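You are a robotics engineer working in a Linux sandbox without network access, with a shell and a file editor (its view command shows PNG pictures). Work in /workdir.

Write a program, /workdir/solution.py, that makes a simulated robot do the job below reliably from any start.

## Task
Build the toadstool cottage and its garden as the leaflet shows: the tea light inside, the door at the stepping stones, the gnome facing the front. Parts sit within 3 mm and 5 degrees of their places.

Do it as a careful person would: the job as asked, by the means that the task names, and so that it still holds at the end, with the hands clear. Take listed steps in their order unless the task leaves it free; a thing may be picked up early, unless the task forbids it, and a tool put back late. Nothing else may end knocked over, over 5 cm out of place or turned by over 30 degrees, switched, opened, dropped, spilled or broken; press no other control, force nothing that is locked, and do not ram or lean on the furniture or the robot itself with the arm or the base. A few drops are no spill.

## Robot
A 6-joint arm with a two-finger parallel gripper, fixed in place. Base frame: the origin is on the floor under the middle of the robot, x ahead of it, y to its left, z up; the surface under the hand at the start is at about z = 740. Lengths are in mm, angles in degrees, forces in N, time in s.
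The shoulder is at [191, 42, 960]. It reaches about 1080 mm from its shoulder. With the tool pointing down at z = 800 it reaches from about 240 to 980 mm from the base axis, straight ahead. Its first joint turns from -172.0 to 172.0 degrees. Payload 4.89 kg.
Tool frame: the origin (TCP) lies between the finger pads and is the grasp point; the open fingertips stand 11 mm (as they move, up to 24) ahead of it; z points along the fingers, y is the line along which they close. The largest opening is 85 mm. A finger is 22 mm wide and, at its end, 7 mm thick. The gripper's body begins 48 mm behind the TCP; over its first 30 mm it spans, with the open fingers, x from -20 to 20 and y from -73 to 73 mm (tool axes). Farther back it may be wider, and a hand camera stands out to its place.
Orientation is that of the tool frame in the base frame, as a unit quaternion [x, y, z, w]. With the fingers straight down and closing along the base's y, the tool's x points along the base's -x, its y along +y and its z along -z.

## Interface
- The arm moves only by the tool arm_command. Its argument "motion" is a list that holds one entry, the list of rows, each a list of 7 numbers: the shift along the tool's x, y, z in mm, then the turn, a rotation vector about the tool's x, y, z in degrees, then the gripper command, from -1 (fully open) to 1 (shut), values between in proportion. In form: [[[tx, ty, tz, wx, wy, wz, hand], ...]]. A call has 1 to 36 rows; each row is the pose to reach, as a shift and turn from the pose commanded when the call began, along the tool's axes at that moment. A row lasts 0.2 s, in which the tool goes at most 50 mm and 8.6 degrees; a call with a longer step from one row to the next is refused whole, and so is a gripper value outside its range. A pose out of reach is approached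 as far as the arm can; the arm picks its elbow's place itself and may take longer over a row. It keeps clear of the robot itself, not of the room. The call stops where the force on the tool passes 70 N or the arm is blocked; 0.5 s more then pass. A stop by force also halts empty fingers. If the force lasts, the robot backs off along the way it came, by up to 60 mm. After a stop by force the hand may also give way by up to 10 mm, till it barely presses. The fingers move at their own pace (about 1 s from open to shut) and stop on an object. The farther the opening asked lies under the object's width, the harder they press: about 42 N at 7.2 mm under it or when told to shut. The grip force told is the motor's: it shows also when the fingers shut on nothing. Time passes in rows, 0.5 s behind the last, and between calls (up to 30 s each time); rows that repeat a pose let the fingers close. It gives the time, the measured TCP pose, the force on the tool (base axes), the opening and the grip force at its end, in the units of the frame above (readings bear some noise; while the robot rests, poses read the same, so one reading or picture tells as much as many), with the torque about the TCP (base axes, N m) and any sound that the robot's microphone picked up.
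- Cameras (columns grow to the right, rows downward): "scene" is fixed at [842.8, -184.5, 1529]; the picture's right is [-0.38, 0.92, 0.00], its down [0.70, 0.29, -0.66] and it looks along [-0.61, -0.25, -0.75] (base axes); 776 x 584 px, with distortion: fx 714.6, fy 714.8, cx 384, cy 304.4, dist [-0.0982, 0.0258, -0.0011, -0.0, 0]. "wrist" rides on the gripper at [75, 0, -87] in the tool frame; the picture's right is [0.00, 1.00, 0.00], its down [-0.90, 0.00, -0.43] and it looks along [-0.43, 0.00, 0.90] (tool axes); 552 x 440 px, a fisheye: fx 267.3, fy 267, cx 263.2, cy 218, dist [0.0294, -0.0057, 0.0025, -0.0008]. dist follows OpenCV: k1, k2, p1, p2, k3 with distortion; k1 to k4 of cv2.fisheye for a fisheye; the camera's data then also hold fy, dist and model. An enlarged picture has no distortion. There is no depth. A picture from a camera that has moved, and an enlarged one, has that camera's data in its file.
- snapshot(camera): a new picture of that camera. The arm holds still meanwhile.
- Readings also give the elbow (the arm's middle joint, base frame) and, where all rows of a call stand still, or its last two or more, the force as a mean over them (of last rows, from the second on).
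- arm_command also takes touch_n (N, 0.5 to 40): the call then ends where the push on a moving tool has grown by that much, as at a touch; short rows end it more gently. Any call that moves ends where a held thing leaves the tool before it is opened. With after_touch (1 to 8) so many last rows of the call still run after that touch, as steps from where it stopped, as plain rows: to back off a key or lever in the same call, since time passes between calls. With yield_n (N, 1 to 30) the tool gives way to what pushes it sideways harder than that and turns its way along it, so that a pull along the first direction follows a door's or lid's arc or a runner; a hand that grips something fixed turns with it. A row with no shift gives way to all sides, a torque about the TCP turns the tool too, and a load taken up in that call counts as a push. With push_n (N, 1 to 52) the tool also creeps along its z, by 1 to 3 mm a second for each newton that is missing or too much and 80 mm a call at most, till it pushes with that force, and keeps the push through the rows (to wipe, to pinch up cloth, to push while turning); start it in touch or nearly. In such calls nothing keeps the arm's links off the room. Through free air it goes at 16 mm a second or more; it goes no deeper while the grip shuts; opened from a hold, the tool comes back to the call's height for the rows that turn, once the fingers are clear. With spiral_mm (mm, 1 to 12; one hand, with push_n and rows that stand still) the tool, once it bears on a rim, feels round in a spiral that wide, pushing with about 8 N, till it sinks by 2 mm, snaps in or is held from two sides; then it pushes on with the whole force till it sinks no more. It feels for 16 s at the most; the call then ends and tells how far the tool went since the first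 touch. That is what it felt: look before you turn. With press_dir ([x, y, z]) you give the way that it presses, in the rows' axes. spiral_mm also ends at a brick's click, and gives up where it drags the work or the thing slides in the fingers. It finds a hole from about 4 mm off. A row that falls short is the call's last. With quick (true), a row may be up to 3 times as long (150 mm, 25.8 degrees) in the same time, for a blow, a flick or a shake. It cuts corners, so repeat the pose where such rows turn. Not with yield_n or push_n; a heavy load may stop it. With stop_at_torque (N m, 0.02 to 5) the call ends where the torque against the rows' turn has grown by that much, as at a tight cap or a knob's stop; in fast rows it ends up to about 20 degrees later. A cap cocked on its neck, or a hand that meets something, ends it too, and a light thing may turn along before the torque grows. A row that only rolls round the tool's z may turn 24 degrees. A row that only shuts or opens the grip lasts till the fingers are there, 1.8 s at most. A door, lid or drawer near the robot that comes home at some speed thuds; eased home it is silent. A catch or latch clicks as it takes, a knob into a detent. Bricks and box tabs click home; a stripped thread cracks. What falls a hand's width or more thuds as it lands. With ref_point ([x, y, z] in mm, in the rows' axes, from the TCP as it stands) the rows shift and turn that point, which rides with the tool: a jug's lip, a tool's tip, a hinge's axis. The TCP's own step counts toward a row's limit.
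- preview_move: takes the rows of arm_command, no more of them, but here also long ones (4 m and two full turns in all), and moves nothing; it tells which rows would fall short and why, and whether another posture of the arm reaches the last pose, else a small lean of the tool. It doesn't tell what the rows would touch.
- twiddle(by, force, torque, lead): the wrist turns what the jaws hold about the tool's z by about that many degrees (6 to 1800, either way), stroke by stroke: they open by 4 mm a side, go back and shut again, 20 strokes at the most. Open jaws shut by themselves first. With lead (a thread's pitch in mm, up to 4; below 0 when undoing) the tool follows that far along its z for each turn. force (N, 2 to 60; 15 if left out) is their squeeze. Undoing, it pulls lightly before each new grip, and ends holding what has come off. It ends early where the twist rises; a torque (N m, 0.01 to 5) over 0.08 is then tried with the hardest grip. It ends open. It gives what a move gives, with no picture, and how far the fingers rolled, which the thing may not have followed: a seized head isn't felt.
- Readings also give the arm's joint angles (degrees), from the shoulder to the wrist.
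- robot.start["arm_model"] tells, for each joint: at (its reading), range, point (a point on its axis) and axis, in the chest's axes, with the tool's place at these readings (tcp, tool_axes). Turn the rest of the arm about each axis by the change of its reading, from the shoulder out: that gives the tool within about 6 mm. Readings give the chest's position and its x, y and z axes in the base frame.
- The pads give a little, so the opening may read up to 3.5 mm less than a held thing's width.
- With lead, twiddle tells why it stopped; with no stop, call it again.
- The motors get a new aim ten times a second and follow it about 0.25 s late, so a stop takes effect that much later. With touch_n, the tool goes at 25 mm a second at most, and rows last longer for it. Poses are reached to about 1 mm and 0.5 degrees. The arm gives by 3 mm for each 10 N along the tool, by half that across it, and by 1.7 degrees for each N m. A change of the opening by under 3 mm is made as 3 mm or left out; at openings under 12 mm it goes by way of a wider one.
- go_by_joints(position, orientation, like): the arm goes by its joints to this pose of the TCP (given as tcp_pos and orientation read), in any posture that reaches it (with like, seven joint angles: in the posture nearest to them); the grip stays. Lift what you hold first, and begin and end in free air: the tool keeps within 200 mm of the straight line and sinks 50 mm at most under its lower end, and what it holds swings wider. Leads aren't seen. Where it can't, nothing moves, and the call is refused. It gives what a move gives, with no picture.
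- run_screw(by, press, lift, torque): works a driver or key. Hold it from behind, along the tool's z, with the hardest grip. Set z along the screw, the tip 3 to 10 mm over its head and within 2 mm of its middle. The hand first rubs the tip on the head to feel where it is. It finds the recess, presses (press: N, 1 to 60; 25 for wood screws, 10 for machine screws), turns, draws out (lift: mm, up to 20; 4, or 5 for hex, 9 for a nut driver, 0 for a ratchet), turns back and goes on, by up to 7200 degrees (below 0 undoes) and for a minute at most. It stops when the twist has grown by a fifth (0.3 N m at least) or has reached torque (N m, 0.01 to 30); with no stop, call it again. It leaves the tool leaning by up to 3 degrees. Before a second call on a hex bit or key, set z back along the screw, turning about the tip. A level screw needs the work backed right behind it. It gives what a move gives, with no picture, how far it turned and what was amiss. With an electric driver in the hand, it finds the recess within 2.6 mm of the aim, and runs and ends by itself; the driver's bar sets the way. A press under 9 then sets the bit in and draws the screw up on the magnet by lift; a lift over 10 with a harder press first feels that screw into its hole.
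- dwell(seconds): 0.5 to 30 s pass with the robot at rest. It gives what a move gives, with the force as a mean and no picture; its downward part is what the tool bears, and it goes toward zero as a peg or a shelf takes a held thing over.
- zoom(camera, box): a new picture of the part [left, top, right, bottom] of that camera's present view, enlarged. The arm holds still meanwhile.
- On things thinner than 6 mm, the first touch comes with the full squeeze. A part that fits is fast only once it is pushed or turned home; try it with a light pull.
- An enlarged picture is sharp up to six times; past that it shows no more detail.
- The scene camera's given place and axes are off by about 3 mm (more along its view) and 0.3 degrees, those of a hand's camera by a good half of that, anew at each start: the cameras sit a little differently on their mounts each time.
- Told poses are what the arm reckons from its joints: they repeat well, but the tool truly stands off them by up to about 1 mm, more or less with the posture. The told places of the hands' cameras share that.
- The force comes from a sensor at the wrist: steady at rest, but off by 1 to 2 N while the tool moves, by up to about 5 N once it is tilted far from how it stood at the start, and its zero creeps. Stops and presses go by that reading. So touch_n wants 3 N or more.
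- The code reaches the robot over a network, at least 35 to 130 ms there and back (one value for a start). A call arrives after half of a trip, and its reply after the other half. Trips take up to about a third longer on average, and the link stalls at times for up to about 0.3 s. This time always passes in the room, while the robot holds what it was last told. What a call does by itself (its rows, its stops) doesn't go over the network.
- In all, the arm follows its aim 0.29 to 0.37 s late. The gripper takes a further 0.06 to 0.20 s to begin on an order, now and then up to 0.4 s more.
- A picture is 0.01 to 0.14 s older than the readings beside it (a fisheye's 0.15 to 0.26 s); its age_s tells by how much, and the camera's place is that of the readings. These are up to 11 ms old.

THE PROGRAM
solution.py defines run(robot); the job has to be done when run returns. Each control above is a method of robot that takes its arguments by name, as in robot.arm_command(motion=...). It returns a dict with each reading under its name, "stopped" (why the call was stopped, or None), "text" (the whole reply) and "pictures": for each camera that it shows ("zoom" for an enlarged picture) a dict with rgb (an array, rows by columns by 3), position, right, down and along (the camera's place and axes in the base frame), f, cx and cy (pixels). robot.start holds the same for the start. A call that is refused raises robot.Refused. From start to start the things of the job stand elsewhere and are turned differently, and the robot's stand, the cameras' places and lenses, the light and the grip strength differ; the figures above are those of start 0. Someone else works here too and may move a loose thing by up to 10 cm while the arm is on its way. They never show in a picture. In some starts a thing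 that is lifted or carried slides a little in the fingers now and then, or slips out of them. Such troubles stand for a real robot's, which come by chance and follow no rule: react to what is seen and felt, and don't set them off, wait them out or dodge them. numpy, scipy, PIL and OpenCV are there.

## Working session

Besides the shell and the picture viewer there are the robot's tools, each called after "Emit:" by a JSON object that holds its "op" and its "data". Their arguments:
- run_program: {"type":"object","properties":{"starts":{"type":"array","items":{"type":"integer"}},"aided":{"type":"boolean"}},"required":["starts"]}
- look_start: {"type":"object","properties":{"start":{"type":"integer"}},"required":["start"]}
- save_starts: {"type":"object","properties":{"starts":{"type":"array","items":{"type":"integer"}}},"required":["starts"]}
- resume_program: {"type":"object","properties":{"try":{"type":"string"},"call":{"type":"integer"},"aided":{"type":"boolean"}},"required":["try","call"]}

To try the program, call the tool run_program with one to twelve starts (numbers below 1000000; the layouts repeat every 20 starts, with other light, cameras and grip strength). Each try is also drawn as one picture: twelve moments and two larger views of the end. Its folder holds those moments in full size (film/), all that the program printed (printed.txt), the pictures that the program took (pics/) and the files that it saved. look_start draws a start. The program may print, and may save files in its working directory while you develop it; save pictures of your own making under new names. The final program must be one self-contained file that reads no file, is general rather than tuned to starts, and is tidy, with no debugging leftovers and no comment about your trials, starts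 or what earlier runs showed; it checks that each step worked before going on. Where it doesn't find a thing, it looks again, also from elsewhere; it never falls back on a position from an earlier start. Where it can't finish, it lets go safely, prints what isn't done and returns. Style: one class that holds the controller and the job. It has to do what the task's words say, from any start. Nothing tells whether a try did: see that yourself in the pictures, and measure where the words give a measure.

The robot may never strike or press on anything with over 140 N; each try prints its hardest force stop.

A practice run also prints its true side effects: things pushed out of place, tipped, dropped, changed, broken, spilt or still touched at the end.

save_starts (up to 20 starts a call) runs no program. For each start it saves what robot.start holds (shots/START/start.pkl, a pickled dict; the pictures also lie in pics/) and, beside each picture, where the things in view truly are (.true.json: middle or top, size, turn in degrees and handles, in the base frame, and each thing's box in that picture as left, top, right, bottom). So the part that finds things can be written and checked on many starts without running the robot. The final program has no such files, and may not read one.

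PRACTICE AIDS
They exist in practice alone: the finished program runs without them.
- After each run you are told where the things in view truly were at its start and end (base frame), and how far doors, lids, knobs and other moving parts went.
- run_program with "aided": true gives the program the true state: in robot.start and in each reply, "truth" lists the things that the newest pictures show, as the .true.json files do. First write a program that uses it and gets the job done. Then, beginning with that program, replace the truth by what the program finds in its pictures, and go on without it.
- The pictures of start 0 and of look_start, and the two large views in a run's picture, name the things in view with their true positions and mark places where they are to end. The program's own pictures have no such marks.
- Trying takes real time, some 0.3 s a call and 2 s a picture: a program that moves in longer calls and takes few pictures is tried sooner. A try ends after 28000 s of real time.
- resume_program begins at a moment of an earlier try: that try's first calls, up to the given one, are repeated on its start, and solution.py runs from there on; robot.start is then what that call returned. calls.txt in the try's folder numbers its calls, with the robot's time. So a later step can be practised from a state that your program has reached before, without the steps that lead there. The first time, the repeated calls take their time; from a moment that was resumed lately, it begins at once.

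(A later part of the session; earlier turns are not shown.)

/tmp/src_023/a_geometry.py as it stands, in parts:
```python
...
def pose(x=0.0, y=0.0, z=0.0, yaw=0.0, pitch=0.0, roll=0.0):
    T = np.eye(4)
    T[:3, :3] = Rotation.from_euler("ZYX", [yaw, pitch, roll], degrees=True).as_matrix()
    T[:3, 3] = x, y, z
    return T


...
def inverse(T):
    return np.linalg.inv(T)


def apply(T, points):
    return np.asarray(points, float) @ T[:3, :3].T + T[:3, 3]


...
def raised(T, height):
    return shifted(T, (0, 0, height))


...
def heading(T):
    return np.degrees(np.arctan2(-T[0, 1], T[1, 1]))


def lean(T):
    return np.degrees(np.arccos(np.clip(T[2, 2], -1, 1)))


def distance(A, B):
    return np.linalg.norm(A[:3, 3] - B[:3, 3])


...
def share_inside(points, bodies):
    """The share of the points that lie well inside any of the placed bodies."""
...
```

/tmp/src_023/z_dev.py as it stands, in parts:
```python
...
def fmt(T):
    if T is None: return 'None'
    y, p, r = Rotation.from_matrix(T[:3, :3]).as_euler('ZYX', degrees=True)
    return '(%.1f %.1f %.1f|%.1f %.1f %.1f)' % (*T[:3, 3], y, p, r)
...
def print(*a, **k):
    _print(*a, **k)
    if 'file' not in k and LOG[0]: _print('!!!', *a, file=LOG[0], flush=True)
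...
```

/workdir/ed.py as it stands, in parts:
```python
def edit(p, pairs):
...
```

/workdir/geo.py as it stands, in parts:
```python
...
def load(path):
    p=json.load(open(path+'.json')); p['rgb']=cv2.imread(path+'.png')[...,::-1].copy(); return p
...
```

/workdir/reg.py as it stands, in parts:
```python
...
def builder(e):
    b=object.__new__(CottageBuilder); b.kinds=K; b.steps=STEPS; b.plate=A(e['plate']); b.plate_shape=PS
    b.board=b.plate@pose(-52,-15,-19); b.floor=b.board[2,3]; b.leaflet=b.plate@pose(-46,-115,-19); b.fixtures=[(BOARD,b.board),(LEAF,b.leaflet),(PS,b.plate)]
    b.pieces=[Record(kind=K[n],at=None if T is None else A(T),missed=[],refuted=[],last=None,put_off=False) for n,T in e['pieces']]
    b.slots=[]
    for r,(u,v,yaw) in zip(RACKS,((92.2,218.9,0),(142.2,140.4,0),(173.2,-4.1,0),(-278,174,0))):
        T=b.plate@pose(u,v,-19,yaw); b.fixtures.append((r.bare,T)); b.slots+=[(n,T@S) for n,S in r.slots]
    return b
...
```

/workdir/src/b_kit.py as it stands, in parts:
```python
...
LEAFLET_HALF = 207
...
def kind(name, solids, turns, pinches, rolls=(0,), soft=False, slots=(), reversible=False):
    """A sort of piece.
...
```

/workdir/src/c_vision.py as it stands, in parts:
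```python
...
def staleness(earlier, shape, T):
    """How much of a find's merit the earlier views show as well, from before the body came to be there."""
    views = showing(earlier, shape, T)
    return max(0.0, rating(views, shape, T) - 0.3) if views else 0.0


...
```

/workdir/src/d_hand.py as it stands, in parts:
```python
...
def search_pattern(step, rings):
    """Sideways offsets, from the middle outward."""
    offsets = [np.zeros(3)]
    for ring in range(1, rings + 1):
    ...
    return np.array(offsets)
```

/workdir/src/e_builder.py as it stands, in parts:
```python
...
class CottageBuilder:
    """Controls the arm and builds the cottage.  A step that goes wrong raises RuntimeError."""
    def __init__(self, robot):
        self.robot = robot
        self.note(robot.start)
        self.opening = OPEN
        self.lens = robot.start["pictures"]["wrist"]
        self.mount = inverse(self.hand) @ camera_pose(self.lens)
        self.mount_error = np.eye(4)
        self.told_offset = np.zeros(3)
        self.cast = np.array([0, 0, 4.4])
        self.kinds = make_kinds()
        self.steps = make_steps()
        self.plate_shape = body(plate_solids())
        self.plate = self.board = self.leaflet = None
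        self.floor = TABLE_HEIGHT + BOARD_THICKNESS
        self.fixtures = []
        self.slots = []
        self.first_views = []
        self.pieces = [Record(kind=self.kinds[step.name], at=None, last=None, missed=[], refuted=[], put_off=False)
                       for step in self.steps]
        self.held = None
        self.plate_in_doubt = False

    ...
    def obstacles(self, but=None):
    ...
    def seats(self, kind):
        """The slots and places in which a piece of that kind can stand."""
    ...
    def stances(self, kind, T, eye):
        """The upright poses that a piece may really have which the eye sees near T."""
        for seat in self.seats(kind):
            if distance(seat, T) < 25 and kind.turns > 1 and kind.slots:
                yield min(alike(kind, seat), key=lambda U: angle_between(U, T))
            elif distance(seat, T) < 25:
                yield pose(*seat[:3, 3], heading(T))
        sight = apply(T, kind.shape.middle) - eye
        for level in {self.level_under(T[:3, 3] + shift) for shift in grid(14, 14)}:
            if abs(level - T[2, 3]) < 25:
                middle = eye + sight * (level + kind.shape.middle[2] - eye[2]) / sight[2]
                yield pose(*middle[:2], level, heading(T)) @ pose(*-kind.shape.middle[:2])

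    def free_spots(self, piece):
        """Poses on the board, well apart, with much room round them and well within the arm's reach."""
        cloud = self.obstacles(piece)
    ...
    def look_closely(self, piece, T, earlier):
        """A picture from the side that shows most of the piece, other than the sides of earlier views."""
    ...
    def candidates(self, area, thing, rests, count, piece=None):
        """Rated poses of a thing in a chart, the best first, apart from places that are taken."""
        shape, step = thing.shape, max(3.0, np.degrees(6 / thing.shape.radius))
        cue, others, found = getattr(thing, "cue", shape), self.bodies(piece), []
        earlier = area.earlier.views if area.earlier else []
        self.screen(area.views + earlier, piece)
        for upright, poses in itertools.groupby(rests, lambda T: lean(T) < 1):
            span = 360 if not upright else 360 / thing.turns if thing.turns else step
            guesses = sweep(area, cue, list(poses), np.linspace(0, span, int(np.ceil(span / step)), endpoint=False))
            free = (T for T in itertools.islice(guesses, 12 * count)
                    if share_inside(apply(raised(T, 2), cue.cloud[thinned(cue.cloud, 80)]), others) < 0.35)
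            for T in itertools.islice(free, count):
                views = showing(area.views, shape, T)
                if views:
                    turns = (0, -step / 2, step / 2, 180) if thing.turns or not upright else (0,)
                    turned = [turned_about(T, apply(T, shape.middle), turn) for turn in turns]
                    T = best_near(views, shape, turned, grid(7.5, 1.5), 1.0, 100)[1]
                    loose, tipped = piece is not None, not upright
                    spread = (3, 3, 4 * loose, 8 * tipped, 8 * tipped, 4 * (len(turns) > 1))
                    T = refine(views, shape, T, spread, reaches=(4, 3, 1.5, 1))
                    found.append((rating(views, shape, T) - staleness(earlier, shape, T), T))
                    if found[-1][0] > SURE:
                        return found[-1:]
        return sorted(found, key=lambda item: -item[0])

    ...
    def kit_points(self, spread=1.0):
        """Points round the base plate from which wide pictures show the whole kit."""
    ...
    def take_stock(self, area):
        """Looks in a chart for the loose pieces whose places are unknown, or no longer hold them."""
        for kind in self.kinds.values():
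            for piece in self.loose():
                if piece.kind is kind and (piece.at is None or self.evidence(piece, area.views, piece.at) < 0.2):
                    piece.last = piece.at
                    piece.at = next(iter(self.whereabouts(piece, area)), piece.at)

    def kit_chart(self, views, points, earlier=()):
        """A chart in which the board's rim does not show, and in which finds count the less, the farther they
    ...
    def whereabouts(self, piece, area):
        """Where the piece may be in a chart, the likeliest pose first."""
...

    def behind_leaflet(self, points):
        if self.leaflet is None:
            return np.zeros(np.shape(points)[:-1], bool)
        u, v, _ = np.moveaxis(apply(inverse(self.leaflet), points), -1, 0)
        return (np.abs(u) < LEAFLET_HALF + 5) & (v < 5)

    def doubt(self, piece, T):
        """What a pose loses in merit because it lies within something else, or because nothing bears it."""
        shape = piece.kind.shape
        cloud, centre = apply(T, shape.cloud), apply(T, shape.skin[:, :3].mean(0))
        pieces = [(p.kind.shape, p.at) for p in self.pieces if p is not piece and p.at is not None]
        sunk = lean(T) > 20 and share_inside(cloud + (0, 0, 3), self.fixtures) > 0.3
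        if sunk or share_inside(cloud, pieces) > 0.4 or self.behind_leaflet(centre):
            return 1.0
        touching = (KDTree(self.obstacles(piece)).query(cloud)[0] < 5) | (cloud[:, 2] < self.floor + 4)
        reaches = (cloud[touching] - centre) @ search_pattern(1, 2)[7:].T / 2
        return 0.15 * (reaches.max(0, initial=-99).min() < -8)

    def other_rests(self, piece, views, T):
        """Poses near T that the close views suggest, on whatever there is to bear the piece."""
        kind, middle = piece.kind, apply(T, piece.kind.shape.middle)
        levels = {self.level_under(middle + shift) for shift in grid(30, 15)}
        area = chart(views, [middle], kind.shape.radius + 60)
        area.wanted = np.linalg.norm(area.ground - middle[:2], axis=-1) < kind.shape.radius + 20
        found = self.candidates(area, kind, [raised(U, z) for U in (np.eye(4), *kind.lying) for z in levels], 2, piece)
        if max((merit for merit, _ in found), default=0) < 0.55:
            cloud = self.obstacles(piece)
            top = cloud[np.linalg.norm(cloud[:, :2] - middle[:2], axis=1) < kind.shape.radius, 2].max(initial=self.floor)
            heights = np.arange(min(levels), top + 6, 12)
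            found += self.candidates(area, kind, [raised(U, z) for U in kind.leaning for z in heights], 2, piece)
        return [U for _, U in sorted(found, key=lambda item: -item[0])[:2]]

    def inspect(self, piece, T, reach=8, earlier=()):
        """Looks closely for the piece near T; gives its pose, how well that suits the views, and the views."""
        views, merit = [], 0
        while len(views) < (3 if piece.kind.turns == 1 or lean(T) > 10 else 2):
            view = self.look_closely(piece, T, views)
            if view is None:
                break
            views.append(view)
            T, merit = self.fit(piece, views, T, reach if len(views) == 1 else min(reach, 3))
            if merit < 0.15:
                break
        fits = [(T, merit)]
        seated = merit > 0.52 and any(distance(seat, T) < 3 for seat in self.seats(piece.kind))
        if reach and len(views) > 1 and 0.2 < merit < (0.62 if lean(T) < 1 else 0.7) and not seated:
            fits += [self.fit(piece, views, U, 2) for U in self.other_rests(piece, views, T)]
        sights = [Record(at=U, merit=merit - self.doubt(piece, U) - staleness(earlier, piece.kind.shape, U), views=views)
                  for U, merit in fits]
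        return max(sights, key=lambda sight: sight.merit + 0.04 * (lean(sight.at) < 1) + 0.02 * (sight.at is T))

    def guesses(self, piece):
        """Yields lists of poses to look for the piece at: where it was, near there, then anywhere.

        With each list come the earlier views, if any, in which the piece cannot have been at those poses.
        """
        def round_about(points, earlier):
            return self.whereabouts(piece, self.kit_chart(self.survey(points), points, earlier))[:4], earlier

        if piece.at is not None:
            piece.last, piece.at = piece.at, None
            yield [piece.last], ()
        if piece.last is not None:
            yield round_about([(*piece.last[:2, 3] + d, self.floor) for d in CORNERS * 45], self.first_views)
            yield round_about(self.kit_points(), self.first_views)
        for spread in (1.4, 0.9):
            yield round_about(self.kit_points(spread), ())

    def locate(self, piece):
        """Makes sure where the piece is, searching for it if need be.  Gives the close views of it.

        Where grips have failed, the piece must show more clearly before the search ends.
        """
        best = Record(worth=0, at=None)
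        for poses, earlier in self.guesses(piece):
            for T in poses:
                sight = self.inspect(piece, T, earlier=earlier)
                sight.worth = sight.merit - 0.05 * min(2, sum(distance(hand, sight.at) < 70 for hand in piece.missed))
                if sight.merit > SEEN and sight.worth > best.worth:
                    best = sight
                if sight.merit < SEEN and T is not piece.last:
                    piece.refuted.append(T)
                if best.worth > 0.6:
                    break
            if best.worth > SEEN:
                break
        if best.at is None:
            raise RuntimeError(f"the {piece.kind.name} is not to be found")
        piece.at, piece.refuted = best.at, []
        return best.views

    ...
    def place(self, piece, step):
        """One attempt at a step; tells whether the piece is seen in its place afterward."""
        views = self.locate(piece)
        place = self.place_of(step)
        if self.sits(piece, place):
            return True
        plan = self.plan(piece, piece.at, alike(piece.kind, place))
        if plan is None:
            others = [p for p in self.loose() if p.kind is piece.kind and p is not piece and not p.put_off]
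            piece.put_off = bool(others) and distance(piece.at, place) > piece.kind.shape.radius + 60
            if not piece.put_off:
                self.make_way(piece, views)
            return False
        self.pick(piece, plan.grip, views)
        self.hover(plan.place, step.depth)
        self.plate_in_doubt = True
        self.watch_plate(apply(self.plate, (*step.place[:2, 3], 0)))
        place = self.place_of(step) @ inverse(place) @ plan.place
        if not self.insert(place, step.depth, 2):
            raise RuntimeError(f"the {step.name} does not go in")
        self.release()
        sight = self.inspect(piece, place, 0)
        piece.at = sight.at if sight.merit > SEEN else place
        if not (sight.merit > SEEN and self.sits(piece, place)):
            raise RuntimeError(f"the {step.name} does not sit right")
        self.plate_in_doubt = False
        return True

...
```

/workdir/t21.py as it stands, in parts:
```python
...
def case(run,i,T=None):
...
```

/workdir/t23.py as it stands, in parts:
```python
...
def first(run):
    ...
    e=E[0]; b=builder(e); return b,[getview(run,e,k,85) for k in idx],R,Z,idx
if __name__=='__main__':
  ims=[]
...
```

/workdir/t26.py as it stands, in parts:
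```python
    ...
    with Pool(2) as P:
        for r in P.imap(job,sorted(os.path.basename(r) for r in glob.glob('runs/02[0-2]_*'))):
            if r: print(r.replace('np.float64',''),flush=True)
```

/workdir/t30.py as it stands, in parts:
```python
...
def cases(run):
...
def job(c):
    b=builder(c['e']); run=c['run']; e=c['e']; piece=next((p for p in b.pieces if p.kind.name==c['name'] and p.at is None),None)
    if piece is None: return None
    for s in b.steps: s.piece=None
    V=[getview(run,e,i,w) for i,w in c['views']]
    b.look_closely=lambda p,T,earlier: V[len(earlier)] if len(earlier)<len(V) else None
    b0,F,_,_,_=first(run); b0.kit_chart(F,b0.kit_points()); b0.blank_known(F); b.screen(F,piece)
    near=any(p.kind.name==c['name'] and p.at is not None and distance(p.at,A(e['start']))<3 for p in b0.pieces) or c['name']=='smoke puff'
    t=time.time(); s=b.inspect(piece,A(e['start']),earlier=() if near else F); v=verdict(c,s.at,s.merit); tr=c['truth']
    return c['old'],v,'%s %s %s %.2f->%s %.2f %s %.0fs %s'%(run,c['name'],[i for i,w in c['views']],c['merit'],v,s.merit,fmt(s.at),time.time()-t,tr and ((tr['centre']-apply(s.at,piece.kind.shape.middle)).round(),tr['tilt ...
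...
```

```bash
cd /workdir; python - <<'EOF'
from ed import edit
edit('e_builder.py',[
(("    def behind_leaflet(self, points):","    def other_rests("),'''    def behind_leaflet(self, points):
        """Which of the points lie under or behind the sloping leaflet, where no piece can get to."""
        if self.leaflet is None:
            return np.zeros(np.shape(points)[:-1], bool)
        u, v, _ = np.moveaxis(apply(inverse(self.leaflet), points), -1, 0)
        return (np.abs(u) < LEAFLET_HALF + 5) & (v < 5)

    def seated(self, piece, T):
        return lean(T) < 10 and any(distance(seat, T) < 4 for seat in self.seats(piece.kind))

    def doubt(self, piece, T):
        """What a pose loses in merit because it lies within something else, or because nothing bears it."""
        shape = piece.kind.shape
        cloud, centre = apply(T, shape.cloud), apply(T, shape.skin[:, :3].mean(0))
        pieces = [(p.kind.shape, p.at) for p in self.pieces if p is not piece and p.at is not None]
        if share_inside(cloud, pieces) > 0.4 or self.behind_leaflet(centre):
            return 1.0
        if self.seated(piece, T):
            return 0.0
        sunk = share_inside(cloud + (0, 0, 3), self.fixtures)
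        if sunk > 0.3 and lean(T) > 20:
            return 1.0
        touching = (KDTree(self.obstacles(piece)).query(cloud)[0] < 5) | (cloud[:, 2] < self.floor + 4)
        reaches = (cloud[touching] - centre) @ search_pattern(1, 2)[7:].T / 2
        return 0.15 * (sunk > 0.1 or reaches.max(0, initial=-99).min() < -8)

'''),
(("    def inspect(self, piece, T, reach=8, earlier=()):","    def guesses("),'''    def observe(self, piece, T, reach):
        """Looks closely for the piece near T; gives its pose, how well that suits the views, and the views."""
        views, merit = [], 0
        while len(views) < (3 if piece.kind.turns == 1 or lean(T) > 10 else 2):
            view = self.look_closely(piece, T, views)
            if view is None:
                break
            views.append(view)
            T, merit = self.fit(piece, views, T, reach if len(views) == 1 else min(reach, 3))
            if merit < 0.15:
                break
        return Record(at=T, merit=merit, views=views)

    def inspect(self, piece, guess, earlier):
        """Observes the piece near a guess, and weighs that against the other ways in which it may lie there."""
        seen = self.observe(piece, guess, 8)
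        fits, views = [(seen.at, seen.merit)], seen.views
        clear = 0.52 if self.seated(piece, seen.at) else 0.62 if lean(seen.at) < 1 else 0.7
        if len(views) > 1 and seen.merit > 0.2 and seen.merit - self.doubt(piece, seen.at) < clear:
            fits += [self.fit(piece, views, T, 2) for T in self.other_rests(piece, views, seen.at)]
        sights = [Record(at=T, views=views, merit=merit - self.doubt(piece, T) - staleness(earlier, piece.kind.shape, T))
                  for T, merit in fits]
        return max(sights, key=lambda sight: sight.merit + 0.04 * (lean(sight.at) < 1) + 0.02 * (sight.at is seen.at))

'''),
("sight = self.inspect(piece, T, earlier=earlier)","sight = self.inspect(piece, T, earlier)"),
("sight = self.inspect(piece, place, 0)","sight = self.observe(piece, place, 0)"),
])
EOF
grep -n "def inspect" -B3 -A3 src/e_builder.py | head -20; grep -n "def other_rests" -B3 src/e_builder.py;  cat x_drop.py | head -40
cat > t31.py <<'EOF'
from t30 import *
C=pickle.load(open('/tmp/cases.pkl','rb'))
c=[c for c in C if c['run']=='024_start88' and c['views'][0][0]==23][0]
print(c['truth'])
old=CottageBuilder.fit
def fit(s,p,v,T,r):
    U,m=old(s,p,v,T,r); print('fit',len(v),fmt(T),'->',fmt(U),'%.2f'%m,'doubt',s.doubt(p,U)); return U,m
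CottageBuilder.fit=fit
print(job(c))
EOF
python t31.py; python ov.py 024_start88 s300 23 24 >/dev/null
```

```text
598-                break
599-        return Record(at=T, merit=merit, views=views)
600-
601:    def inspect(self, piece, guess, earlier):
602-        """Observes the piece near a guess, and weighs that against the other ways in which it may lie there."""
603-        seen = self.observe(piece, guess, 8)
604-        fits, views = [(seen.at, seen.merit)], seen.views
571-        reaches = (cloud[touching] - centre) @ search_pattern(1, 2)[7:].T / 2
572-        return 0.15 * (sunk > 0.1 or reaches.max(0, initial=-99).min() < -8)
573-
574:    def other_rests(self, piece, views, T):
DROP=('post','tea light','window wall','door wall','ceiling frame','roof','smoke puff','fir trunk','large fir tier','middle fir tier','top fir tier','fence','gnome')
CHANCE=0.45
_hover=Dev.hover; _carry=Dev.carry_out
def hover(s,place,depth):
    if getattr(s,'armed',0):
        s.armed=0; r=s.rng
        way=s.route(raised(place@inverse(s.held.pose),depth+28))
        if way:
            if r.random()<0.65: s.move(raised(s.hand,r.uniform(0.05,1)*(way[0][2,3]-s.hand[2,3])))
            else:
                s.move(way[0]); P=between(s.hand,way[1],10); s.move(P[r.integers(len(P))])
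            s.say('DROP',s.held.piece.kind.name,fmt(s.hand@s.held.pose))
            s.opening=s.held.grip.width+4; CottageBuilder.follow(s,[s.hand]*4); s.opening=0.0; s.follow([s.hand]*3); s.follow([s.hand]*3)
    _hover(s,place,depth)
def carry_out(s,step):
    if not hasattr(s,'rng'): s.rng=np.random.default_rng(int(abs(s.mount_error[0,3])*1e4))
    if any(h.piece is None for h in step.hosts): return
    s.armed=step.name in DROP and s.rng.random()<CHANCE
    try: _carry(s,step)
    except RuntimeError as e:
        print('GAVE UP',step.name)
        if s.held: s.set_down(s.held.origin)
        p=s.current; s.pieces=[q for q in s.pieces if q is not p]
        if p.at is not None: s.ghosts=getattr(s,'ghosts',[])+[apply(p.at,p.kind.shape.cloud)]
def place(s,piece,step): s.current=piece; return CottageBuilder.place(s,piece,step)
Dev.hover=hover; Dev.carry_out=carry_out; Dev.place=place
{'name': 'grooved corner post', 'centre': [424.0, -618.0, 809.0], 'size': [18.0, 18.0, 87.0], 'yaw': -173.0, 'tilt': 0, 'foot_top_z': [766.0, 853.0]}
fit 1 (425.5 -620.7 747.3|74.9 0.0 0.0) -> (427.7 -623.4 746.3|76.6 0.0 0.0) 0.60 doubt 0.15
fit 2 (427.7 -623.4 746.3|76.6 0.0 0.0) -> (424.1 -621.4 746.3|71.0 0.0 0.0) 0.54 doubt 0.15
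fit 2 (423.6 -617.6 745.4|6.8 0.0 0.0) -> (423.6 -617.6 746.3|6.7 0.0 0.0) 0.60 doubt 0.15
fit 2 (428.5 -614.8 774.7|64.0 88.3 -164.0) -> (428.4 -614.5 773.5|-19.5 88.0 112.3) 0.38 doubt 0.0
('WRONG', 'WRONG', '024_start88 post [23, 24] 0.54->WRONG 0.45 (423.6 -617.6 746.3|6.7 0.0 0.0) 5s (array([ 0., -0., 19.]), 0)')
```

View /workdir/pics/a.png

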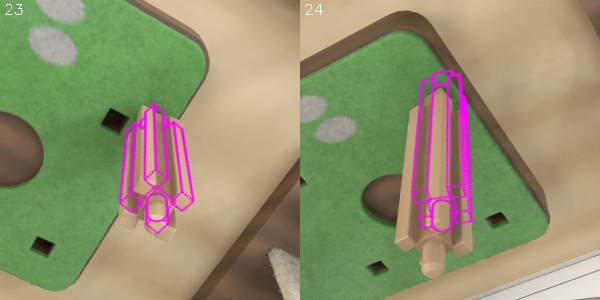

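```bash
cd /workdir; python - <<'EOF'
from ed import edit
edit('e_builder.py',[
('''                yield pose(*middle[:2], level, heading(T)) @ pose(*-kind.shape.middle[:2])
''','''                yield pose(*middle[:2], level, heading(T)) @ pose(*-kind.shape.middle[:2])
                if abs(level - T[2, 3]) > 4:
                    yield pose(*T[:2, 3], level, heading(T))
'''),
])
edit('/workdir/t30.py',[("c['name']=='smoke puff'\n","c['name']=='smoke puff' or c['views'][0][0]<17\n")])
EOF
python t31.py; cat > t32.py <<'EOF'
from t21 import *
case('024_start86',226)
EOF
python t32.py;  python ov.py 024_start86 s300 224 225 226 >/dev/null
```

```text
{'name': 'grooved corner post', 'centre': [424.0, -618.0, 809.0], 'size': [18.0, 18.0, 87.0], 'yaw': -173.0, 'tilt': 0, 'foot_top_z': [766.0, 853.0]}
fit 1 (425.5 -620.7 747.3|74.9 0.0 0.0) -> (427.7 -623.4 746.3|76.6 0.0 0.0) 0.60 doubt 0.15
fit 2 (427.7 -623.4 746.3|76.6 0.0 0.0) -> (424.9 -620.6 765.4|72.7 0.0 0.0) 0.55 doubt 0.0
fit 2 (423.6 -617.6 745.8|6.8 0.0 0.0) -> (423.5 -617.6 765.4|6.8 0.0 0.0) 0.76 doubt 0.0
fit 2 (425.5 -608.9 779.4|51.0 87.3 178.1) -> (426.7 -611.8 772.4|62.6 88.8 -179.1) 0.40 doubt 0.0
('WRONG', 'good', '024_start88 post [23, 24] 0.54->good 0.76 (423.5 -617.6 765.4|6.8 0.0 0.0) 5s (array([ 0., -0.,  0.]), 0)')
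024_start86 door wall (444.2 -533.9 748.1|99.1 -0.5 74.3)
   direct 1s None
   detour 5s None
   drag False 0s
   blocker fence 7s
   its detour 3s ('cost 18.2', '(0.0 19.9 42.5|90.0 60.0 -0.0)', 62.2, '(394.8 -503.7 749.4|-135.0 0.0 90.0)')
```

View /workdir/pics/a.png

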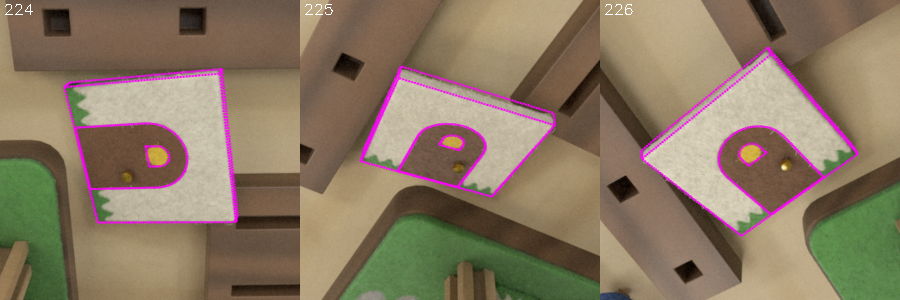

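```bash
cd /workdir; sed -i "s#runs/02\[0-2\]_\*#runs/02[1-4]_*#" t26.py; timeout 570 python t26.py > /tmp/o3.txt 2>&1; cut -c1-170 /tmp/o3.txt
```

```text
021_start0 14s racks [(0.9), (0.5), (0.6), (1.1)] []
021_start12 28s racks [(1.5), (1.1), (0.9), (1.7)] ['smoke puff 23']
021_start13 27s racks [(1.0), (0.8), (0.7), (1.3)] []
021_start19 18s racks [(0.8), (0.5), (0.8), (1.4)] []
021_start4 13s racks [(0.8), (0.6), (0.9), (1.0)] []
021_start9 32s racks [(1.6), (0.9), (1.2), (1.9)] []
022_start43 85s racks [(0.7), (92.4), (0.3), (1.0)] ['post 13', 'post 16', 'post 18', 'post 18']
022_start44 88s racks [(0.9), (92.2), (0.7), (1.0)] ['post 30', 'post 37', 'post 10', 'post 52']
022_start47 15s racks [(1.4), (1.0), (1.2), (1.4)] []
022_start49 32s racks [(1.4), (0.9), (1.0), (1.6)] []
022_start51 147s racks [(1.0), (92.1), (0.8), (1.5)] ['post 31', 'post 14', 'post 268', 'post 6', 'smoke puff 245']
022_start52 34s racks [(1.0), (0.7), (1.0), (1.4)] ['smoke puff 9']
022_start59 88s racks [(0.8), (92.3), (0.8), (1.2)] ['post 14', 'post 30', 'post 7', 'post 6']
023_start60 76s racks [(1.0), (92.1), (0.9), (0.9)] []
023_start73 15s racks [(1.2), (1.0), (1.2), (1.4)] []
023_start74 14s racks [(1.9), (1.3), (1.5), (1.3)] []
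023_start75 30s racks [(1.1), (0.8), (0.6), (1.6)] []
023_start76 17s racks [(0.7), (0.6), (0.8), (1.0)] []
023_start77 15s racks [(1.4), (1.1), (1.1), (1.5)] []
023_start78 18s racks [(1.1), (1.1), (0.8), (1.5)] []
024_start81 19s racks [(0.6), (0.6), (0.6), (0.8)] []
024_start82 42s racks [(1.2), (0.9), (0.9), (1.2)] ['smoke puff 487']
024_start85 20s racks [(0.8), (0.7), (0.9), (1.0)] []
024_start86 101s racks [(1.4), (91.7), (0.8), (1.6)] ['post 17', 'post 15', 'post 16', 'post 32']
024_start88 14s racks [(1.3), (0.7), (1.1), (1.3)] []
024_start90 16s racks [(0.8), (0.6), (0.8), (1.5)] []
```

```bash
cd /workdir; for r in 022_start43 023_start60 024_start86; do echo $r; grep -n "cand\|square\|unseen" runs/$r/log.txt | head -9 | cut -c1-150; done; diff /tmp/src_023/e_builder.py src/e_builder.py | sed -n 1,40p
```

```text
022_start43
1:   6     7   cand 131 0.7s 0.79(270.9 -763.2 765.7|0.0 0.0 0.0)
2:   6     7   square 1 (-52.2 72.7 0.0|-0.2 0.0 0.0)
5:  99    76   cand 150 5.8s 0.66(365.0 -546.5 747.8|0.3 0.0 0.0) 0.45(341.0 -546.7 747.8|0.3 0.0 0.0)
6:  99    76   cand 105 1.7s 0.72(415.3 -624.5 747.8|-179.8 0.0 0.0)
7:  99    76   cand 93 1.8s 0.77(445.8 -769.2 747.8|0.3 0.0 0.0)
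8:  99    76   cand 71 1.9s 0.83(-5.0 -591.1 747.8|0.2 0.0 0.0)
9:  99    76   square 1 (-52.1 -14.8 0.0|0.1 0.0 0.0)
10:  99    76   cand roof 2.5s 0.82(2.4 -766.5 747.3|-179.6 0.0 0.0)
11:  99    76   cand tea light 0.3s 0.84(265.4 -617.0 747.4|0.0 0.0 0.0)
023_start60
1:   6     9   cand 131 1.1s 0.73(319.9 -565.0 765.7|0.3 0.0 0.0)
2:   6     9   square (-49.3 60.4 0.0|0.0 0.0 0.0)
5:  97    78   square (-52.3 -15.3 0.0|0.1 0.0 0.0)
6:  97    78   cand 150 5.2s 0.67(414.0 -346.9 746.7|0.2 0.0 0.0) 0.45(430.7 -346.9 746.7|0.1 0.0 0.0)
7:  97    78   cand 105 1.6s 0.73(464.4 -424.7 746.7|0.1 0.0 0.0)
8:  97    78   cand 93 1.8s 0.77(494.7 -569.4 746.7|0.3 0.0 0.0)
9:  97    78   cand 71 1.8s 0.87(44.2 -390.9 746.7|0.3 0.0 0.0)
10:  97    78   cand roof 2.2s 0.84(51.8 -566.0 746.4|-179.8 0.0 0.0)
11:  97    78   cand tea light 0.4s 0.86(331.0 -431.2 746.9|0.0 0.0 0.0)
024_start86
1:   6     6   cand 131 0.9s 0.72(373.0 -614.6 765.7|0.3 0.0 0.0)
2:   6     6   square (-48.7 65.7 0.0|-1.5 0.0 0.0)
5:  88    73   square (-52.1 -14.9 0.0|-0.0 0.0 0.0)
6:  88    73   cand 150 7.4s 0.63(464.6 -396.2 746.4|0.1 0.0 0.0) 0.41(481.2 -396.0 746.4|0.2 0.0 0.0)
7:  88    73   cand 105 2.3s 0.71(514.8 -473.8 746.4|-179.8 0.0 0.0)
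8:  88    73   cand 93 2.7s 0.76(545.4 -618.6 746.4|0.2 0.0 0.0)
9:  88    73   cand 71 1.8s 0.84(94.6 -440.3 746.4|-179.8 0.0 0.0)
10:  88    73   cand roof 1.9s 0.84(102.1 -615.7 745.6|-179.7 0.0 0.0)
11:  88    73   cand tea light 0.2s 0.84(364.7 -466.1 746.5|0.0 0.0 0.0)
212a213,214
>                 if abs(level - T[2, 3]) > 4:
>                     yield pose(*T[:2, 3], level, heading(T))
296c298,299
<         self.screen(area.views + (area.earlier.views if area.earlier else []), piece)
---
>         earlier = area.earlier.views if area.earlier else []
>         self.screen(area.views + earlier, piece)
301c304
<                     if share_inside(apply(T, cue.cloud[thinned(cue.cloud, 80)]), others) < 0.35)
---
>                     if share_inside(apply(raised(T, 2), cue.cloud[thinned(cue.cloud, 80)]), others) < 0.35)
311,313c314
<                     earlier = showing(area.earlier.views, shape, T) if area.earlier else []
<                     stale = max(0, rating(earlier, shape, T) - 0.3) if earlier else 0
<                     found.append((rating(views, shape, T) - stale, T))
---
>                     found.append((rating(views, shape, T) - staleness(earlier, shape, T), T))
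494,497c495
<         area.wanted = np.interp(off_board, (30, 100), (1, 0.5))
<         if self.leaflet is not None:
<             u, v, _ = np.moveaxis(apply(inverse(self.leaflet), ground), -1, 0)
<             area.wanted *= (np.abs(u) > LEAFLET_HALF + 5) | (v > 5)
---
>         area.wanted = np.interp(off_board, (30, 100), (1, 0.5)) * ~self.behind_leaflet(ground)
552c550,590
<     def inspect(self, piece, T, reach=8):
---
>     def behind_leaflet(self, points):
>         """Which of the points lie under or behind the sloping leaflet, where no piece can get to."""
>         if self.leaflet is None:
>             return np.zeros(np.shape(points)[:-1], bool)
>         u, v, _ = np.moveaxis(apply(inverse(self.leaflet), points), -1, 0)
>         return (np.abs(u) < LEAFLET_HALF + 5) & (v < 5)
> 
>     def seated(self, piece, T):
>         return lean(T) < 10 and any(distance(seat, T) < 4 for seat in self.seats(piece.kind))
> 
>     def doubt(self, piece, T):
>         """What a pose loses in merit because it lies within something else, or because nothing bears it."""
```

```bash
cd /workdir; python - <<'EOF'
from ed import edit
edit('e_builder.py',[
("        earlier = area.earlier.views if area.earlier else []\n","        earlier, loose = area.earlier.views if area.earlier else [], piece is not None\n"),
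("apply(raised(T, 2), cue.cloud","apply(raised(T, 2 * loose), cue.cloud"),
("""                    loose, tipped = piece is not None, not upright
                    spread = (3, 3, 4 * loose, 8 * tipped, 8 * tipped, 4 * (len(turns) > 1))
""","""                    spread = (3, 3, 4 * loose, *[0 if upright else 8] * 2, 4 * (len(turns) > 1))
"""),
])
EOF
timeout 570 python t26.py > /tmp/o3.txt 2>&1; cut -c1-170 /tmp/o3.txt | grep -v '\[\]$'; wc -l /tmp/o3.txt; for r in 021_start12 022_start51 022_start52 024_start82; do grep "cand smoke" runs/$r/log.txt | head -3 | cut -c1-170; done
```

```text
021_start12 41s racks [(1.5), (1.1), (0.9), (1.7)] ['smoke puff 23']
022_start51 46s racks [(1.0), (0.6), (0.8), (1.5)] ['smoke puff 245']
022_start52 38s racks [(1.0), (0.7), (1.0), (1.4)] ['smoke puff 9']
024_start82 30s racks [(1.2), (0.9), (0.9), (1.2)] ['smoke puff 487']
26 /tmp/o3.txt
  88    70   cand smoke puff 2.9s 0.47(629.7 -415.7 745.6|126.7 0.0 0.0) 0.37(38.9 -392.1 745.4|-165.4 0.0 0.0)
  88    70   cand smoke puff 11.5s 0.50(632.7 -416.4 739.3|125.5 0.0 0.0) 0.44(96.4 -356.2 761.2|8.4 0.0 0.0)
  88    70   cand smoke puff 20.3s 0.54(632.9 -417.0 744.2|140.7 1.5 1.1) 0.48(234.3 -393.3 768.9|173.0 -64.0 178.1)
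  90    74   cand smoke puff 0.6s 0.56(565.1 -607.6 744.9|104.4 0.0 0.0) 0.35(150.2 -438.9 746.6|-0.1 0.0 0.0)
  90    74   cand smoke puff 4.9s 0.56(565.1 -607.6 744.9|104.4 0.0 0.0) 0.43(192.8 -432.6 745.9|-166.2 75.8 4.8)
  90    74   cand smoke puff 18.3s 0.46(56.9 -437.3 785.6|-17.3 -53.2 -169.0) 0.40(166.3 -430.4 747.9|179.7 16.1 -16.2)
  88    66   cand smoke puff 1.2s 0.49(94.0 -357.9 746.5|-129.9 0.0 0.0) 0.46(197.3 -345.2 746.6|39.6 0.0 0.0)
  88    66   cand smoke puff 8.8s 0.52(99.8 -354.5 760.3|-113.6 0.0 0.0) 0.50(199.7 -350.5 760.5|-116.6 0.0 0.0)
  88    66   cand smoke puff 13.9s 0.55(190.8 -351.3 763.4|25.5 18.0 3.2) 0.51(88.4 -360.6 760.8|22.9 17.3 0.2)
  89    70   cand smoke puff 1.9s 0.55(559.5 -612.4 745.9|158.4 0.0 0.0) 0.45(11.5 -391.7 746.2|179.7 0.0 0.0)
  89    70   cand smoke puff 10.3s 0.55(559.5 -612.4 745.9|158.4 0.0 0.0) 0.48(13.3 -395.0 761.4|167.9 0.0 0.0)
  89    70   cand smoke puff 15.8s 0.60(36.5 -396.7 760.5|7.2 7.3 5.1) 0.56(563.9 -613.2 747.9|125.4 6.3 -6.2)
```

```bash
cd /workdir; cat > t33.py <<'EOF'
"""puff whereabouts in first surveys"""
from t23 import *
import glob
from multiprocessing import Pool
def job(run):
    b,F,R,Z,idx=first(run)
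    piece=[p for p in b.pieces if p.kind.name=='smoke puff'][0]; piece.at=None
    tr=[x['centre'] for k in idx for x in R[Z[k]][2].get('truth') or [] if 'puff' in x['name']]
    area=b.kit_chart(F,b.kit_points()); out=[]
    old=b.candidates
    def cand(*a):
        f=old(*a); out.append('   '+' '.join('%.2f%s'%(m,fmt(T).replace('.0 ',' ')) for m,T in f[:3])); return f
    b.candidates=cand
    t=time.time(); P=b.whereabouts(piece,area)
    return '%s true %s rel %s %.0fs ranks %s\n'%(run,tr[:1],tr and apply(inverse(b.board),tr[0]).round(),time.time()-t,[round(np.linalg.norm(apply(T,piece.kind.shape.middle)-tr[0])) for T in P[:6]] if tr else '')+'\n'.join(out)
if __name__=='__main__':
    with Pool(2) as P:
        for r in P.imap(job,sys.argv[1:]): print(r,flush=True)
EOF
python t33.py 021_start12 022_start51 022_start52 024_start82 021_start19 022_start59 021_start9 023_start75
```

```text
021_start12 true [[632.0, -416.0, 760.0]] rel [313. 263.  13.] 18s ranks [23, 5, 16, 319, 412, 382]
   0.54(631.7 -416.1 744.4|142.8 0 0.0) 0.41(367 -593.1 745.9|-23 0 0.0) 0.36(629 -416 745.1|55.8 0 0.0)
   0.56(625.5 -415.9 761.1|164 0 0.0) 0.54(631.7 -416.1 744.4|142.8 0 0.0) 0.43(618.5 -440.4 742.6|137.5 0.1 79.3)
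   0.53(633 -417.8 744.4|149 2.9 1.9) 0.50(633 -423.4 761.9|-80.5 -15 11.1) 0.40(482.9 -769.9 767.1|-16.2 -66.9 -179.2)
022_start51 true [[565.0, -607.0, 767.0]] rel [296. 123.  20.] 20s ranks [245, 2, 240, 296, 368, 296]
   0.40(565 -607.8 745.3|103.1 0 0.0) 0.32(-81.7 -798.9 746.9|69.6 0 0.0) 0.28(-43.3 -823.1 745.4|79.2 0 0.0)
   0.43(437.1 -824.7 753.5|36.2 81.2 43.2) 0.40(565 -607.8 745.3|103.1 0 0.0) 0.40(431.8 -816.7 765.8|30.1 82.6 36.7)
   0.43(437.5 -827.6 761.2|33.6 -82.5 147.7) 0.40(433.3 -815.8 787.7|2.3 -60.2 174.2) 0.37(561.1 -612.3 745.3|-155 -7.6 2.1)
022_start52 true [[632.0, -416.0, 760.0]] rel [313. 263.  13.] 19s ranks [9, 24, 382, 16, 370, 484]
   0.45(629.6 -414.6 747.8|99.7 0 0.0) 0.34(76.7 -360.1 745.6|22.3 0 0.0) 0.22(3.7 -718.7 745.9|-132.1 0 0.0)
   0.43(632 -416 740.5|148.3 0 0.0) 0.43(624.7 -416.1 762.3|-165.8 0 0.0) 0.42(488.4 -775.4 751.2|2.5 82.1 8.6)
   0.44(632.3 -415 744.0|133.4 0.1 -3.2) 0.40(620 -420.4 763.3|-132 -11.6 -1.9) 0.40(492.3 -766.2 766.4|-18.9 -67.8 176.6)
024_start82 true [[560.0, -613.0, 767.0]] rel [291. 116.  21.] 20s ranks [487, 1, 536, 238, 563, 360]
   0.36(40.7 -396.8 746.8|23.9 0 0.0) 0.34(560.2 -613.3 742.3|-173.7 0 0.0) 0.27(396.6 -500 746.0|-171 0 0.0)
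   0.47(128.8 -385.4 739.0|-162.3 0 0.0) 0.36(40.7 -396.8 746.8|23.9 0 0.0) 0.36(285.9 -816.3 764.9|-166.1 81.5 6.8)
   0.39(560.7 -614.9 747.2|146.9 4.4 2.6) 0.38(75.6 -844.7 791.2|96.1 -39.6 -168.3) 0.37(439.3 -824.1 765.0|-1.6 -67.7 172.8)
021_start19 true [[593.0, -552.0, 748.0]] rel [323.  76.   2.] 7s ranks [3, 35, 22, 599, 592, 604]
   0.46(591.4 -549.8 749.1|-6.9 0 0.0) 0.38(588.8 -549.3 747.9|173.1 0 0.0) 0.36(53.5 -317.2 745.5|70.9 0 0.0)
   0.61(573.6 -551.7 748.4|129.4 86.9 124.9) 0.54(585.9 -549.5 761.3|-24.1 0 0.0) 0.53(576.8 -557.9 738.7|16.2 69 -3.9)
022_start59 true [[593.0, -552.0, 748.0]] rel [323.  77.   1.] 7s ranks [2, 37, 23, 224, 285, 289]
   0.43(592.7 -551 746.5|-8.3 0 0.0) 0.36(8.2 -299.3 747.3|9.8 0 0.0) 0.34(589.7 -549.7 745.0|173.3 0 0.0)
   0.61(573.2 -551.9 748.2|-75.9 76.9 -77.2) 0.52(585.3 -551 763.6|-22.2 0 0.0) 0.44(567.3 -552.6 765.7|-9.3 77.8 -13.1)
021_start9 true [[615.0, -610.0, 767.0]] rel [296.  69.  19.] 18s ranks [3, 248, 364, 352, 254, 361]
   0.43(613.4 -610.4 748.8|-83.5 0 0.0) 0.38(366.4 -594.2 744.1|14.9 0 0.0) 0.22(358.1 -498.2 745.3|147.9 0 0.0)
   0.43(613.4 -610.4 748.8|-83.5 0 0.0) 0.40(445.3 -766.2 766.6|-165 79.7 8.1) 0.39(267.9 -771.4 763.0|30.9 70.8 26.2)
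   0.40(617.5 -612.9 745.4|117.8 9.9 -3.4) 0.39(281.8 -765 781.3|-10.7 -69.2 -177.4) 0.39(398.3 -763.4 785.2|-21.8 -64.8 -174.1)
023_start75 true [] rel [] 1s ranks 
   0.73(563.9 -558.4 748.1|-97.2 0 0.0)
```

```bash
cd /workdir; python - <<'EOF'
from ed import edit
edit('e_builder.py',[
("""        self.pieces = [Record(kind=self.kinds[step.name], at=None, last=None, missed=[], refuted=[], put_off=False)
                       for step in self.steps]
""","""        self.pieces = [Record(kind=self.kinds[step.name], at=None, last=None, maybe=[], refuted=[], missed=[],
                              put_off=False) for step in self.steps]
"""),
("piece.at = next(iter(self.whereabouts(piece, area)), piece.at)","piece.at, *piece.maybe = self.whereabouts(piece, area)[:3] or [piece.at]"),
("            yield [piece.last], ()\n","            yield [piece.last, *piece.maybe], ()\n"),
("piece.at, piece.refuted = best.at, []","piece.at, piece.maybe, piece.refuted = best.at, [], []"),
])
edit('/workdir/reg.py',[("missed=[],refuted=[]","missed=[],maybe=[],refuted=[]")])
EOF
./build.sh final; awk 'length>120{print FILENAME":"NR": "$0}' solution.py; wc solution.py; python -m pyflakes solution.py 2>&1 | head; python - <<'EOF'
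import re,ast
s=open('/workdir/solution.py').read()
t=ast.parse(s)
for n in ast.walk(t):
    if isinstance(n,ast.FunctionDef) and len(re.findall(r'\b'+n.name+r'\b',s))<2: print('unused',n.name)
for n in t.body:
    if isinstance(n,ast.Assign):
        for x in ast.walk(n.targets[0]):
            if isinstance(x,ast.Name) and len(re.findall(r'\b'+x.id+r'\b',s))<2: print('unused',x.id)
EOF
cat src/a_geometry.py
```

```text
1941 solution.py
solution.py:391:     post = [pinch((0, 0, z), 18, 10, a, 0, cost, -5) for a in (0, 90) for z, cost in ((56, 0), (72, 2), (36, 3), (20, 5))]
solution.py:1308:         green = cv2.morphologyEx(np.uint8((tint[..., 0] < -0.25) & (tint[..., 1] < -0.4)), cv2.MORPH_OPEN, np.ones((7, 7)))
solution.py:1558:             top = cloud[np.linalg.norm(cloud[:, :2] - middle[:2], axis=1) < kind.shape.radius, 2].max(initial=self.floor)
solution.py:1583:         sights = [Record(at=T, views=views, merit=merit - self.doubt(piece, T) - staleness(earlier, piece.kind.shape, T))
solution.py:1716:         return self.screen([self.photograph(apply(self.hand @ self.held.first, shape.middle), min(shape.radius + 6, 60))])[0]
 1941 11921 97384 solution.py
python3.13: No module named pyflakes
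unused __init__
"""Builds the toadstool cottage night light and its garden, in the order of its leaflet.

Every piece of the kit is described as a few convex solids.  The same description serves to find the
piece in the hand camera's pictures (by its edges and colours) and to choose grips that keep the hand
clear of everything else.  Poses are 4 x 4 matrices; lengths are in mm and angles in degrees.
"""
import itertools
from types import SimpleNamespace as Record

import cv2
import numpy as np
from scipy.spatial import ConvexHull, KDTree
from scipy.spatial.transform import Rotation


# ---------------------------------------------------------------------------------------------- poses

def pose(x=0.0, y=0.0, z=0.0, yaw=0.0, pitch=0.0, roll=0.0):
    T = np.eye(4)
    T[:3, :3] = Rotation.from_euler("ZYX", [yaw, pitch, roll], degrees=True).as_matrix()
    T[:3, 3] = x, y, z
    return T


def nudge(v):
    """The pose given by a shift and a rotation vector."""
    T = np.eye(4)
    T[:3, :3] = Rotation.from_rotvec(v[3:6], degrees=True).as_matrix()
    T[:3, 3] = v[:3]
    return T


def inverse(T):
    return np.linalg.inv(T)


def apply(T, points):
    return np.asarray(points, float) @ T[:3, :3].T + T[:3, 3]


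def shifted(T, by):
    moved = T.copy()
    moved[:3, 3] += by
    return moved


def raised(T, height):
    return shifted(T, (0, 0, height))


def unit(v):
    return v / (np.linalg.norm(v, axis=-1, keepdims=True) + 1e-12)


def wrap(angle):
    return (angle + 180) % 360 - 180


def heading(T):
    return np.degrees(np.arctan2(-T[0, 1], T[1, 1]))


def lean(T):
    return np.degrees(np.arccos(np.clip(T[2, 2], -1, 1)))


def distance(A, B):
    return np.linalg.norm(A[:3, 3] - B[:3, 3])


def angle_between(A, B):
    return np.degrees(Rotation.from_matrix(A[:3, :3].T @ B[:3, :3]).magnitude())


def turned_about(T, point, yaw):
    pivot = pose(*point)
    return pivot @ pose(yaw=yaw) @ inverse(pivot) @ T


# --------------------------------------------------------------------------------------------- solids

def solid(corners, colour, step=1.0):
    """A convex solid: its planes, points along its edges and points on its skin."""
    corners = np.asarray(corners, float)
    hull = ConvexHull(corners)
    normals = hull.equations[:, :3]
    edges = []
    for i, k in itertools.product(range(len(normals)), range(3)):
        j = hull.neighbors[i, k]
        bend = normals[i] @ normals[j]
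        if j > i and bend < 1 - 1e-6:
            a, b = corners[np.delete(hull.simplices[i], k)]
            count = int(round(np.linalg.norm(b - a) / step))
            for t in (np.arange(count) + 0.5) / max(count, 1):
                edges.append(np.r_[a + t * (b - a), unit(b - a), normals[i], normals[j], bend < 0.7])
    triangles = corners[hull.simplices]
    areas = np.linalg.norm(np.cross(*(triangles[:, 1:] - triangles[:, :1]).swapaxes(0, 1)), axis=1) / 2
    count = max(8, int(areas.sum() / (2 * step) ** 2))
    face = np.searchsorted(np.cumsum(areas), (np.arange(count) + 0.5) / count * areas.sum())
    spread = np.arange(count)[:, None] * [0.7548776662, 0.5698402910] % 1
    spread = np.where(spread.sum(1, keepdims=True) > 1, 1 - spread, spread)
    skin = np.einsum("nk,nkd->nd", np.c_[spread, 1 - spread.sum(1)], triangles[face])
    middle = (corners.min(0) + corners.max(0)) / 2
    return Record(planes=np.unique(hull.equations.round(6), axis=0), edges=np.reshape(edges, (-1, 13)),
                  skin=np.c_[skin, normals[face]], colour=colour, middle=middle,
                  radius=np.linalg.norm(corners - middle, axis=1).max())


def placed(s, T):
    """The solid, moved to that pose."""
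    turned = lambda columns: (columns.reshape(-1, 3) @ T[:3, :3].T).reshape(columns.shape)
    return Record(planes=s.planes @ inverse(T), colour=s.colour, middle=apply(T, s.middle), radius=s.radius,
                  edges=np.c_[apply(T, s.edges[:, :3]), turned(s.edges[:, 3:12]), s.edges[:, 12]],
                  skin=np.c_[apply(T, s.skin[:, :3]), turned(s.skin[:, 3:])])


def box(xs, ys, zs):
    return np.array(list(itertools.product(xs, ys, zs)), float)


def lathe(profile, x=0.0, y=0.0, sides=24):
    """Corners of a body of revolution, from (radius, height) pairs."""
    a = np.arange(sides) * 2 * np.pi / sides
    grow = 1 + (np.pi / sides) ** 2 / 3
    return np.vstack([np.c_[x + grow * r * np.cos(a), y + grow * r * np.sin(a), np.full(sides, z)]
                      for r, z in profile])


def ball(x, y, z, radius):
    a = np.radians(np.arange(-80, 81, 20))
    return lathe(zip(radius * np.cos(a), z + radius * np.sin(a)), x, y, 16)


def slab(outline, z0, z1):
    return np.array([(x, y, z) for x, y in outline for z in (z0, z1)])


def round_peg(radius, length, x=0.0):
    return lathe([(radius - 1, 0), (radius, 1), (radius, length)], x, sides=16)


def square_peg(half, length):
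    foot = (1.1 - half, half - 1.1)
    return np.vstack([box(foot, foot, [0]), box((-half, half), (-half, half), (1.1, length))])


def round_hole(x, y, radius, z=0.0, colour="dark"):
    return solid(lathe([(radius, z), (radius, z + 0.15)], x, y, 16 if radius < 8 else 40), colour, 0.7)


def square_hole(x, y, half):
    return solid(box((x - half, x + half), (y - half, y + half), (0, 0.15)), "dark", 0.7)


def body(solids):
    """Several solids as one rigid body."""
    edges = np.vstack([s.edges for s in solids])
    skin = np.vstack([s.skin for s in solids])
    cloud = np.vstack([edges[:, :3], skin[:, :3]])
    cloud = cloud[np.unique((cloud / 2).round(), axis=0, return_index=True)[1]]
    middle = (cloud.min(0) + cloud.max(0)) / 2
    return Record(solids=solids, edges=edges, skin=skin, cloud=cloud, middle=middle,
                  colours=np.concatenate([[s.colour] * len(s.skin) for s in solids]),
                  radius=np.linalg.norm(cloud - middle, axis=1).max())


def thinned(rows, most):
    """Indices of evenly spread rows."""
    return np.linspace(0, len(rows) - 1, min(most, len(rows))).round().astype(int)


def share_inside(points, bodies):
    """The share of the points that lie well inside any of the placed bodies."""
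    inside = np.zeros(len(points), bool)
    for shape, T in bodies:
        local = apply(inverse(T), points)
        for s in shape.solids:
            if np.linalg.norm(local - s.middle, axis=1).min() < s.radius:
                inside |= (local @ s.planes[:, :3].T + s.planes[:, 3]).max(1) < 0.5
    return inside.mean()


def hidden(points, eye, bodies, slack):
    """Which of the points the placed bodies hide from the eye."""
    blocked = np.zeros(len(points), bool)
    points = points + slack * unit(eye - points)
    for shape, T in bodies:
        back = inverse(T)
        starts = apply(back, points)
        rays = apply(back, eye) - starts
        ahead, lengths = unit(rays), np.linalg.norm(rays, axis=1)

        def passing(item):
            to = item.middle - starts
            along = np.clip(np.sum(to * ahead, 1), 0, lengths)
            return ~blocked & (np.linalg.norm(to - along[:, None] * ahead, axis=1) < item.radius)

        if not passing(shape).any():
            continue
        for s in shape.solids:
            near = np.flatnonzero(passing(s))
            outside = starts[near] @ s.planes[:, :3].T + s.planes[:, 3] + 0.03
            rate = rays[near] @ s.planes[:, :3].T
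            t = -outside / np.where(np.abs(rate) < 1e-9, 1e-9, rate)
            enters = np.where(rate < -1e-9, t, 0).max(1, initial=0)
            blocked[near] = enters < np.where(rate < -1e-9, 1, t).min(1, initial=1)
    return blocked


def visible_edges(shape, T, eye, others=()):
    """Points of the body's creases and outline seen from the eye, with their directions (body frame)."""
    E = shape.edges
    to_eye = apply(inverse(T), eye) - E[:, :3]
    first, second = np.sum(E[:, 6:9] * to_eye, 1) > 0, np.sum(E[:, 9:12] * to_eye, 1) > 0
    E = E[(first != second) | (first & (E[:, 12] > 0))]
    return E[~hidden(apply(T, E[:, :3]), eye, [(shape, T), *others], 0.4), :6]


def visible_skin(shape, T, eye, most=400):
    """Points of the body's skin that face the eye and are seen from it, with their colours."""
    S = shape.skin
    facing = np.sum(S[:, 3:] * unit(apply(inverse(T), eye) - S[:, :3]), 1)
    keep = np.flatnonzero(facing > 0.35)
    keep = keep[::1 + len(keep) // most]
    keep = keep[~hidden(apply(T, S[keep, :3]), eye, [(shape, T)], 0.02)]
    return S[keep, :3], shape.colours[keep]
```

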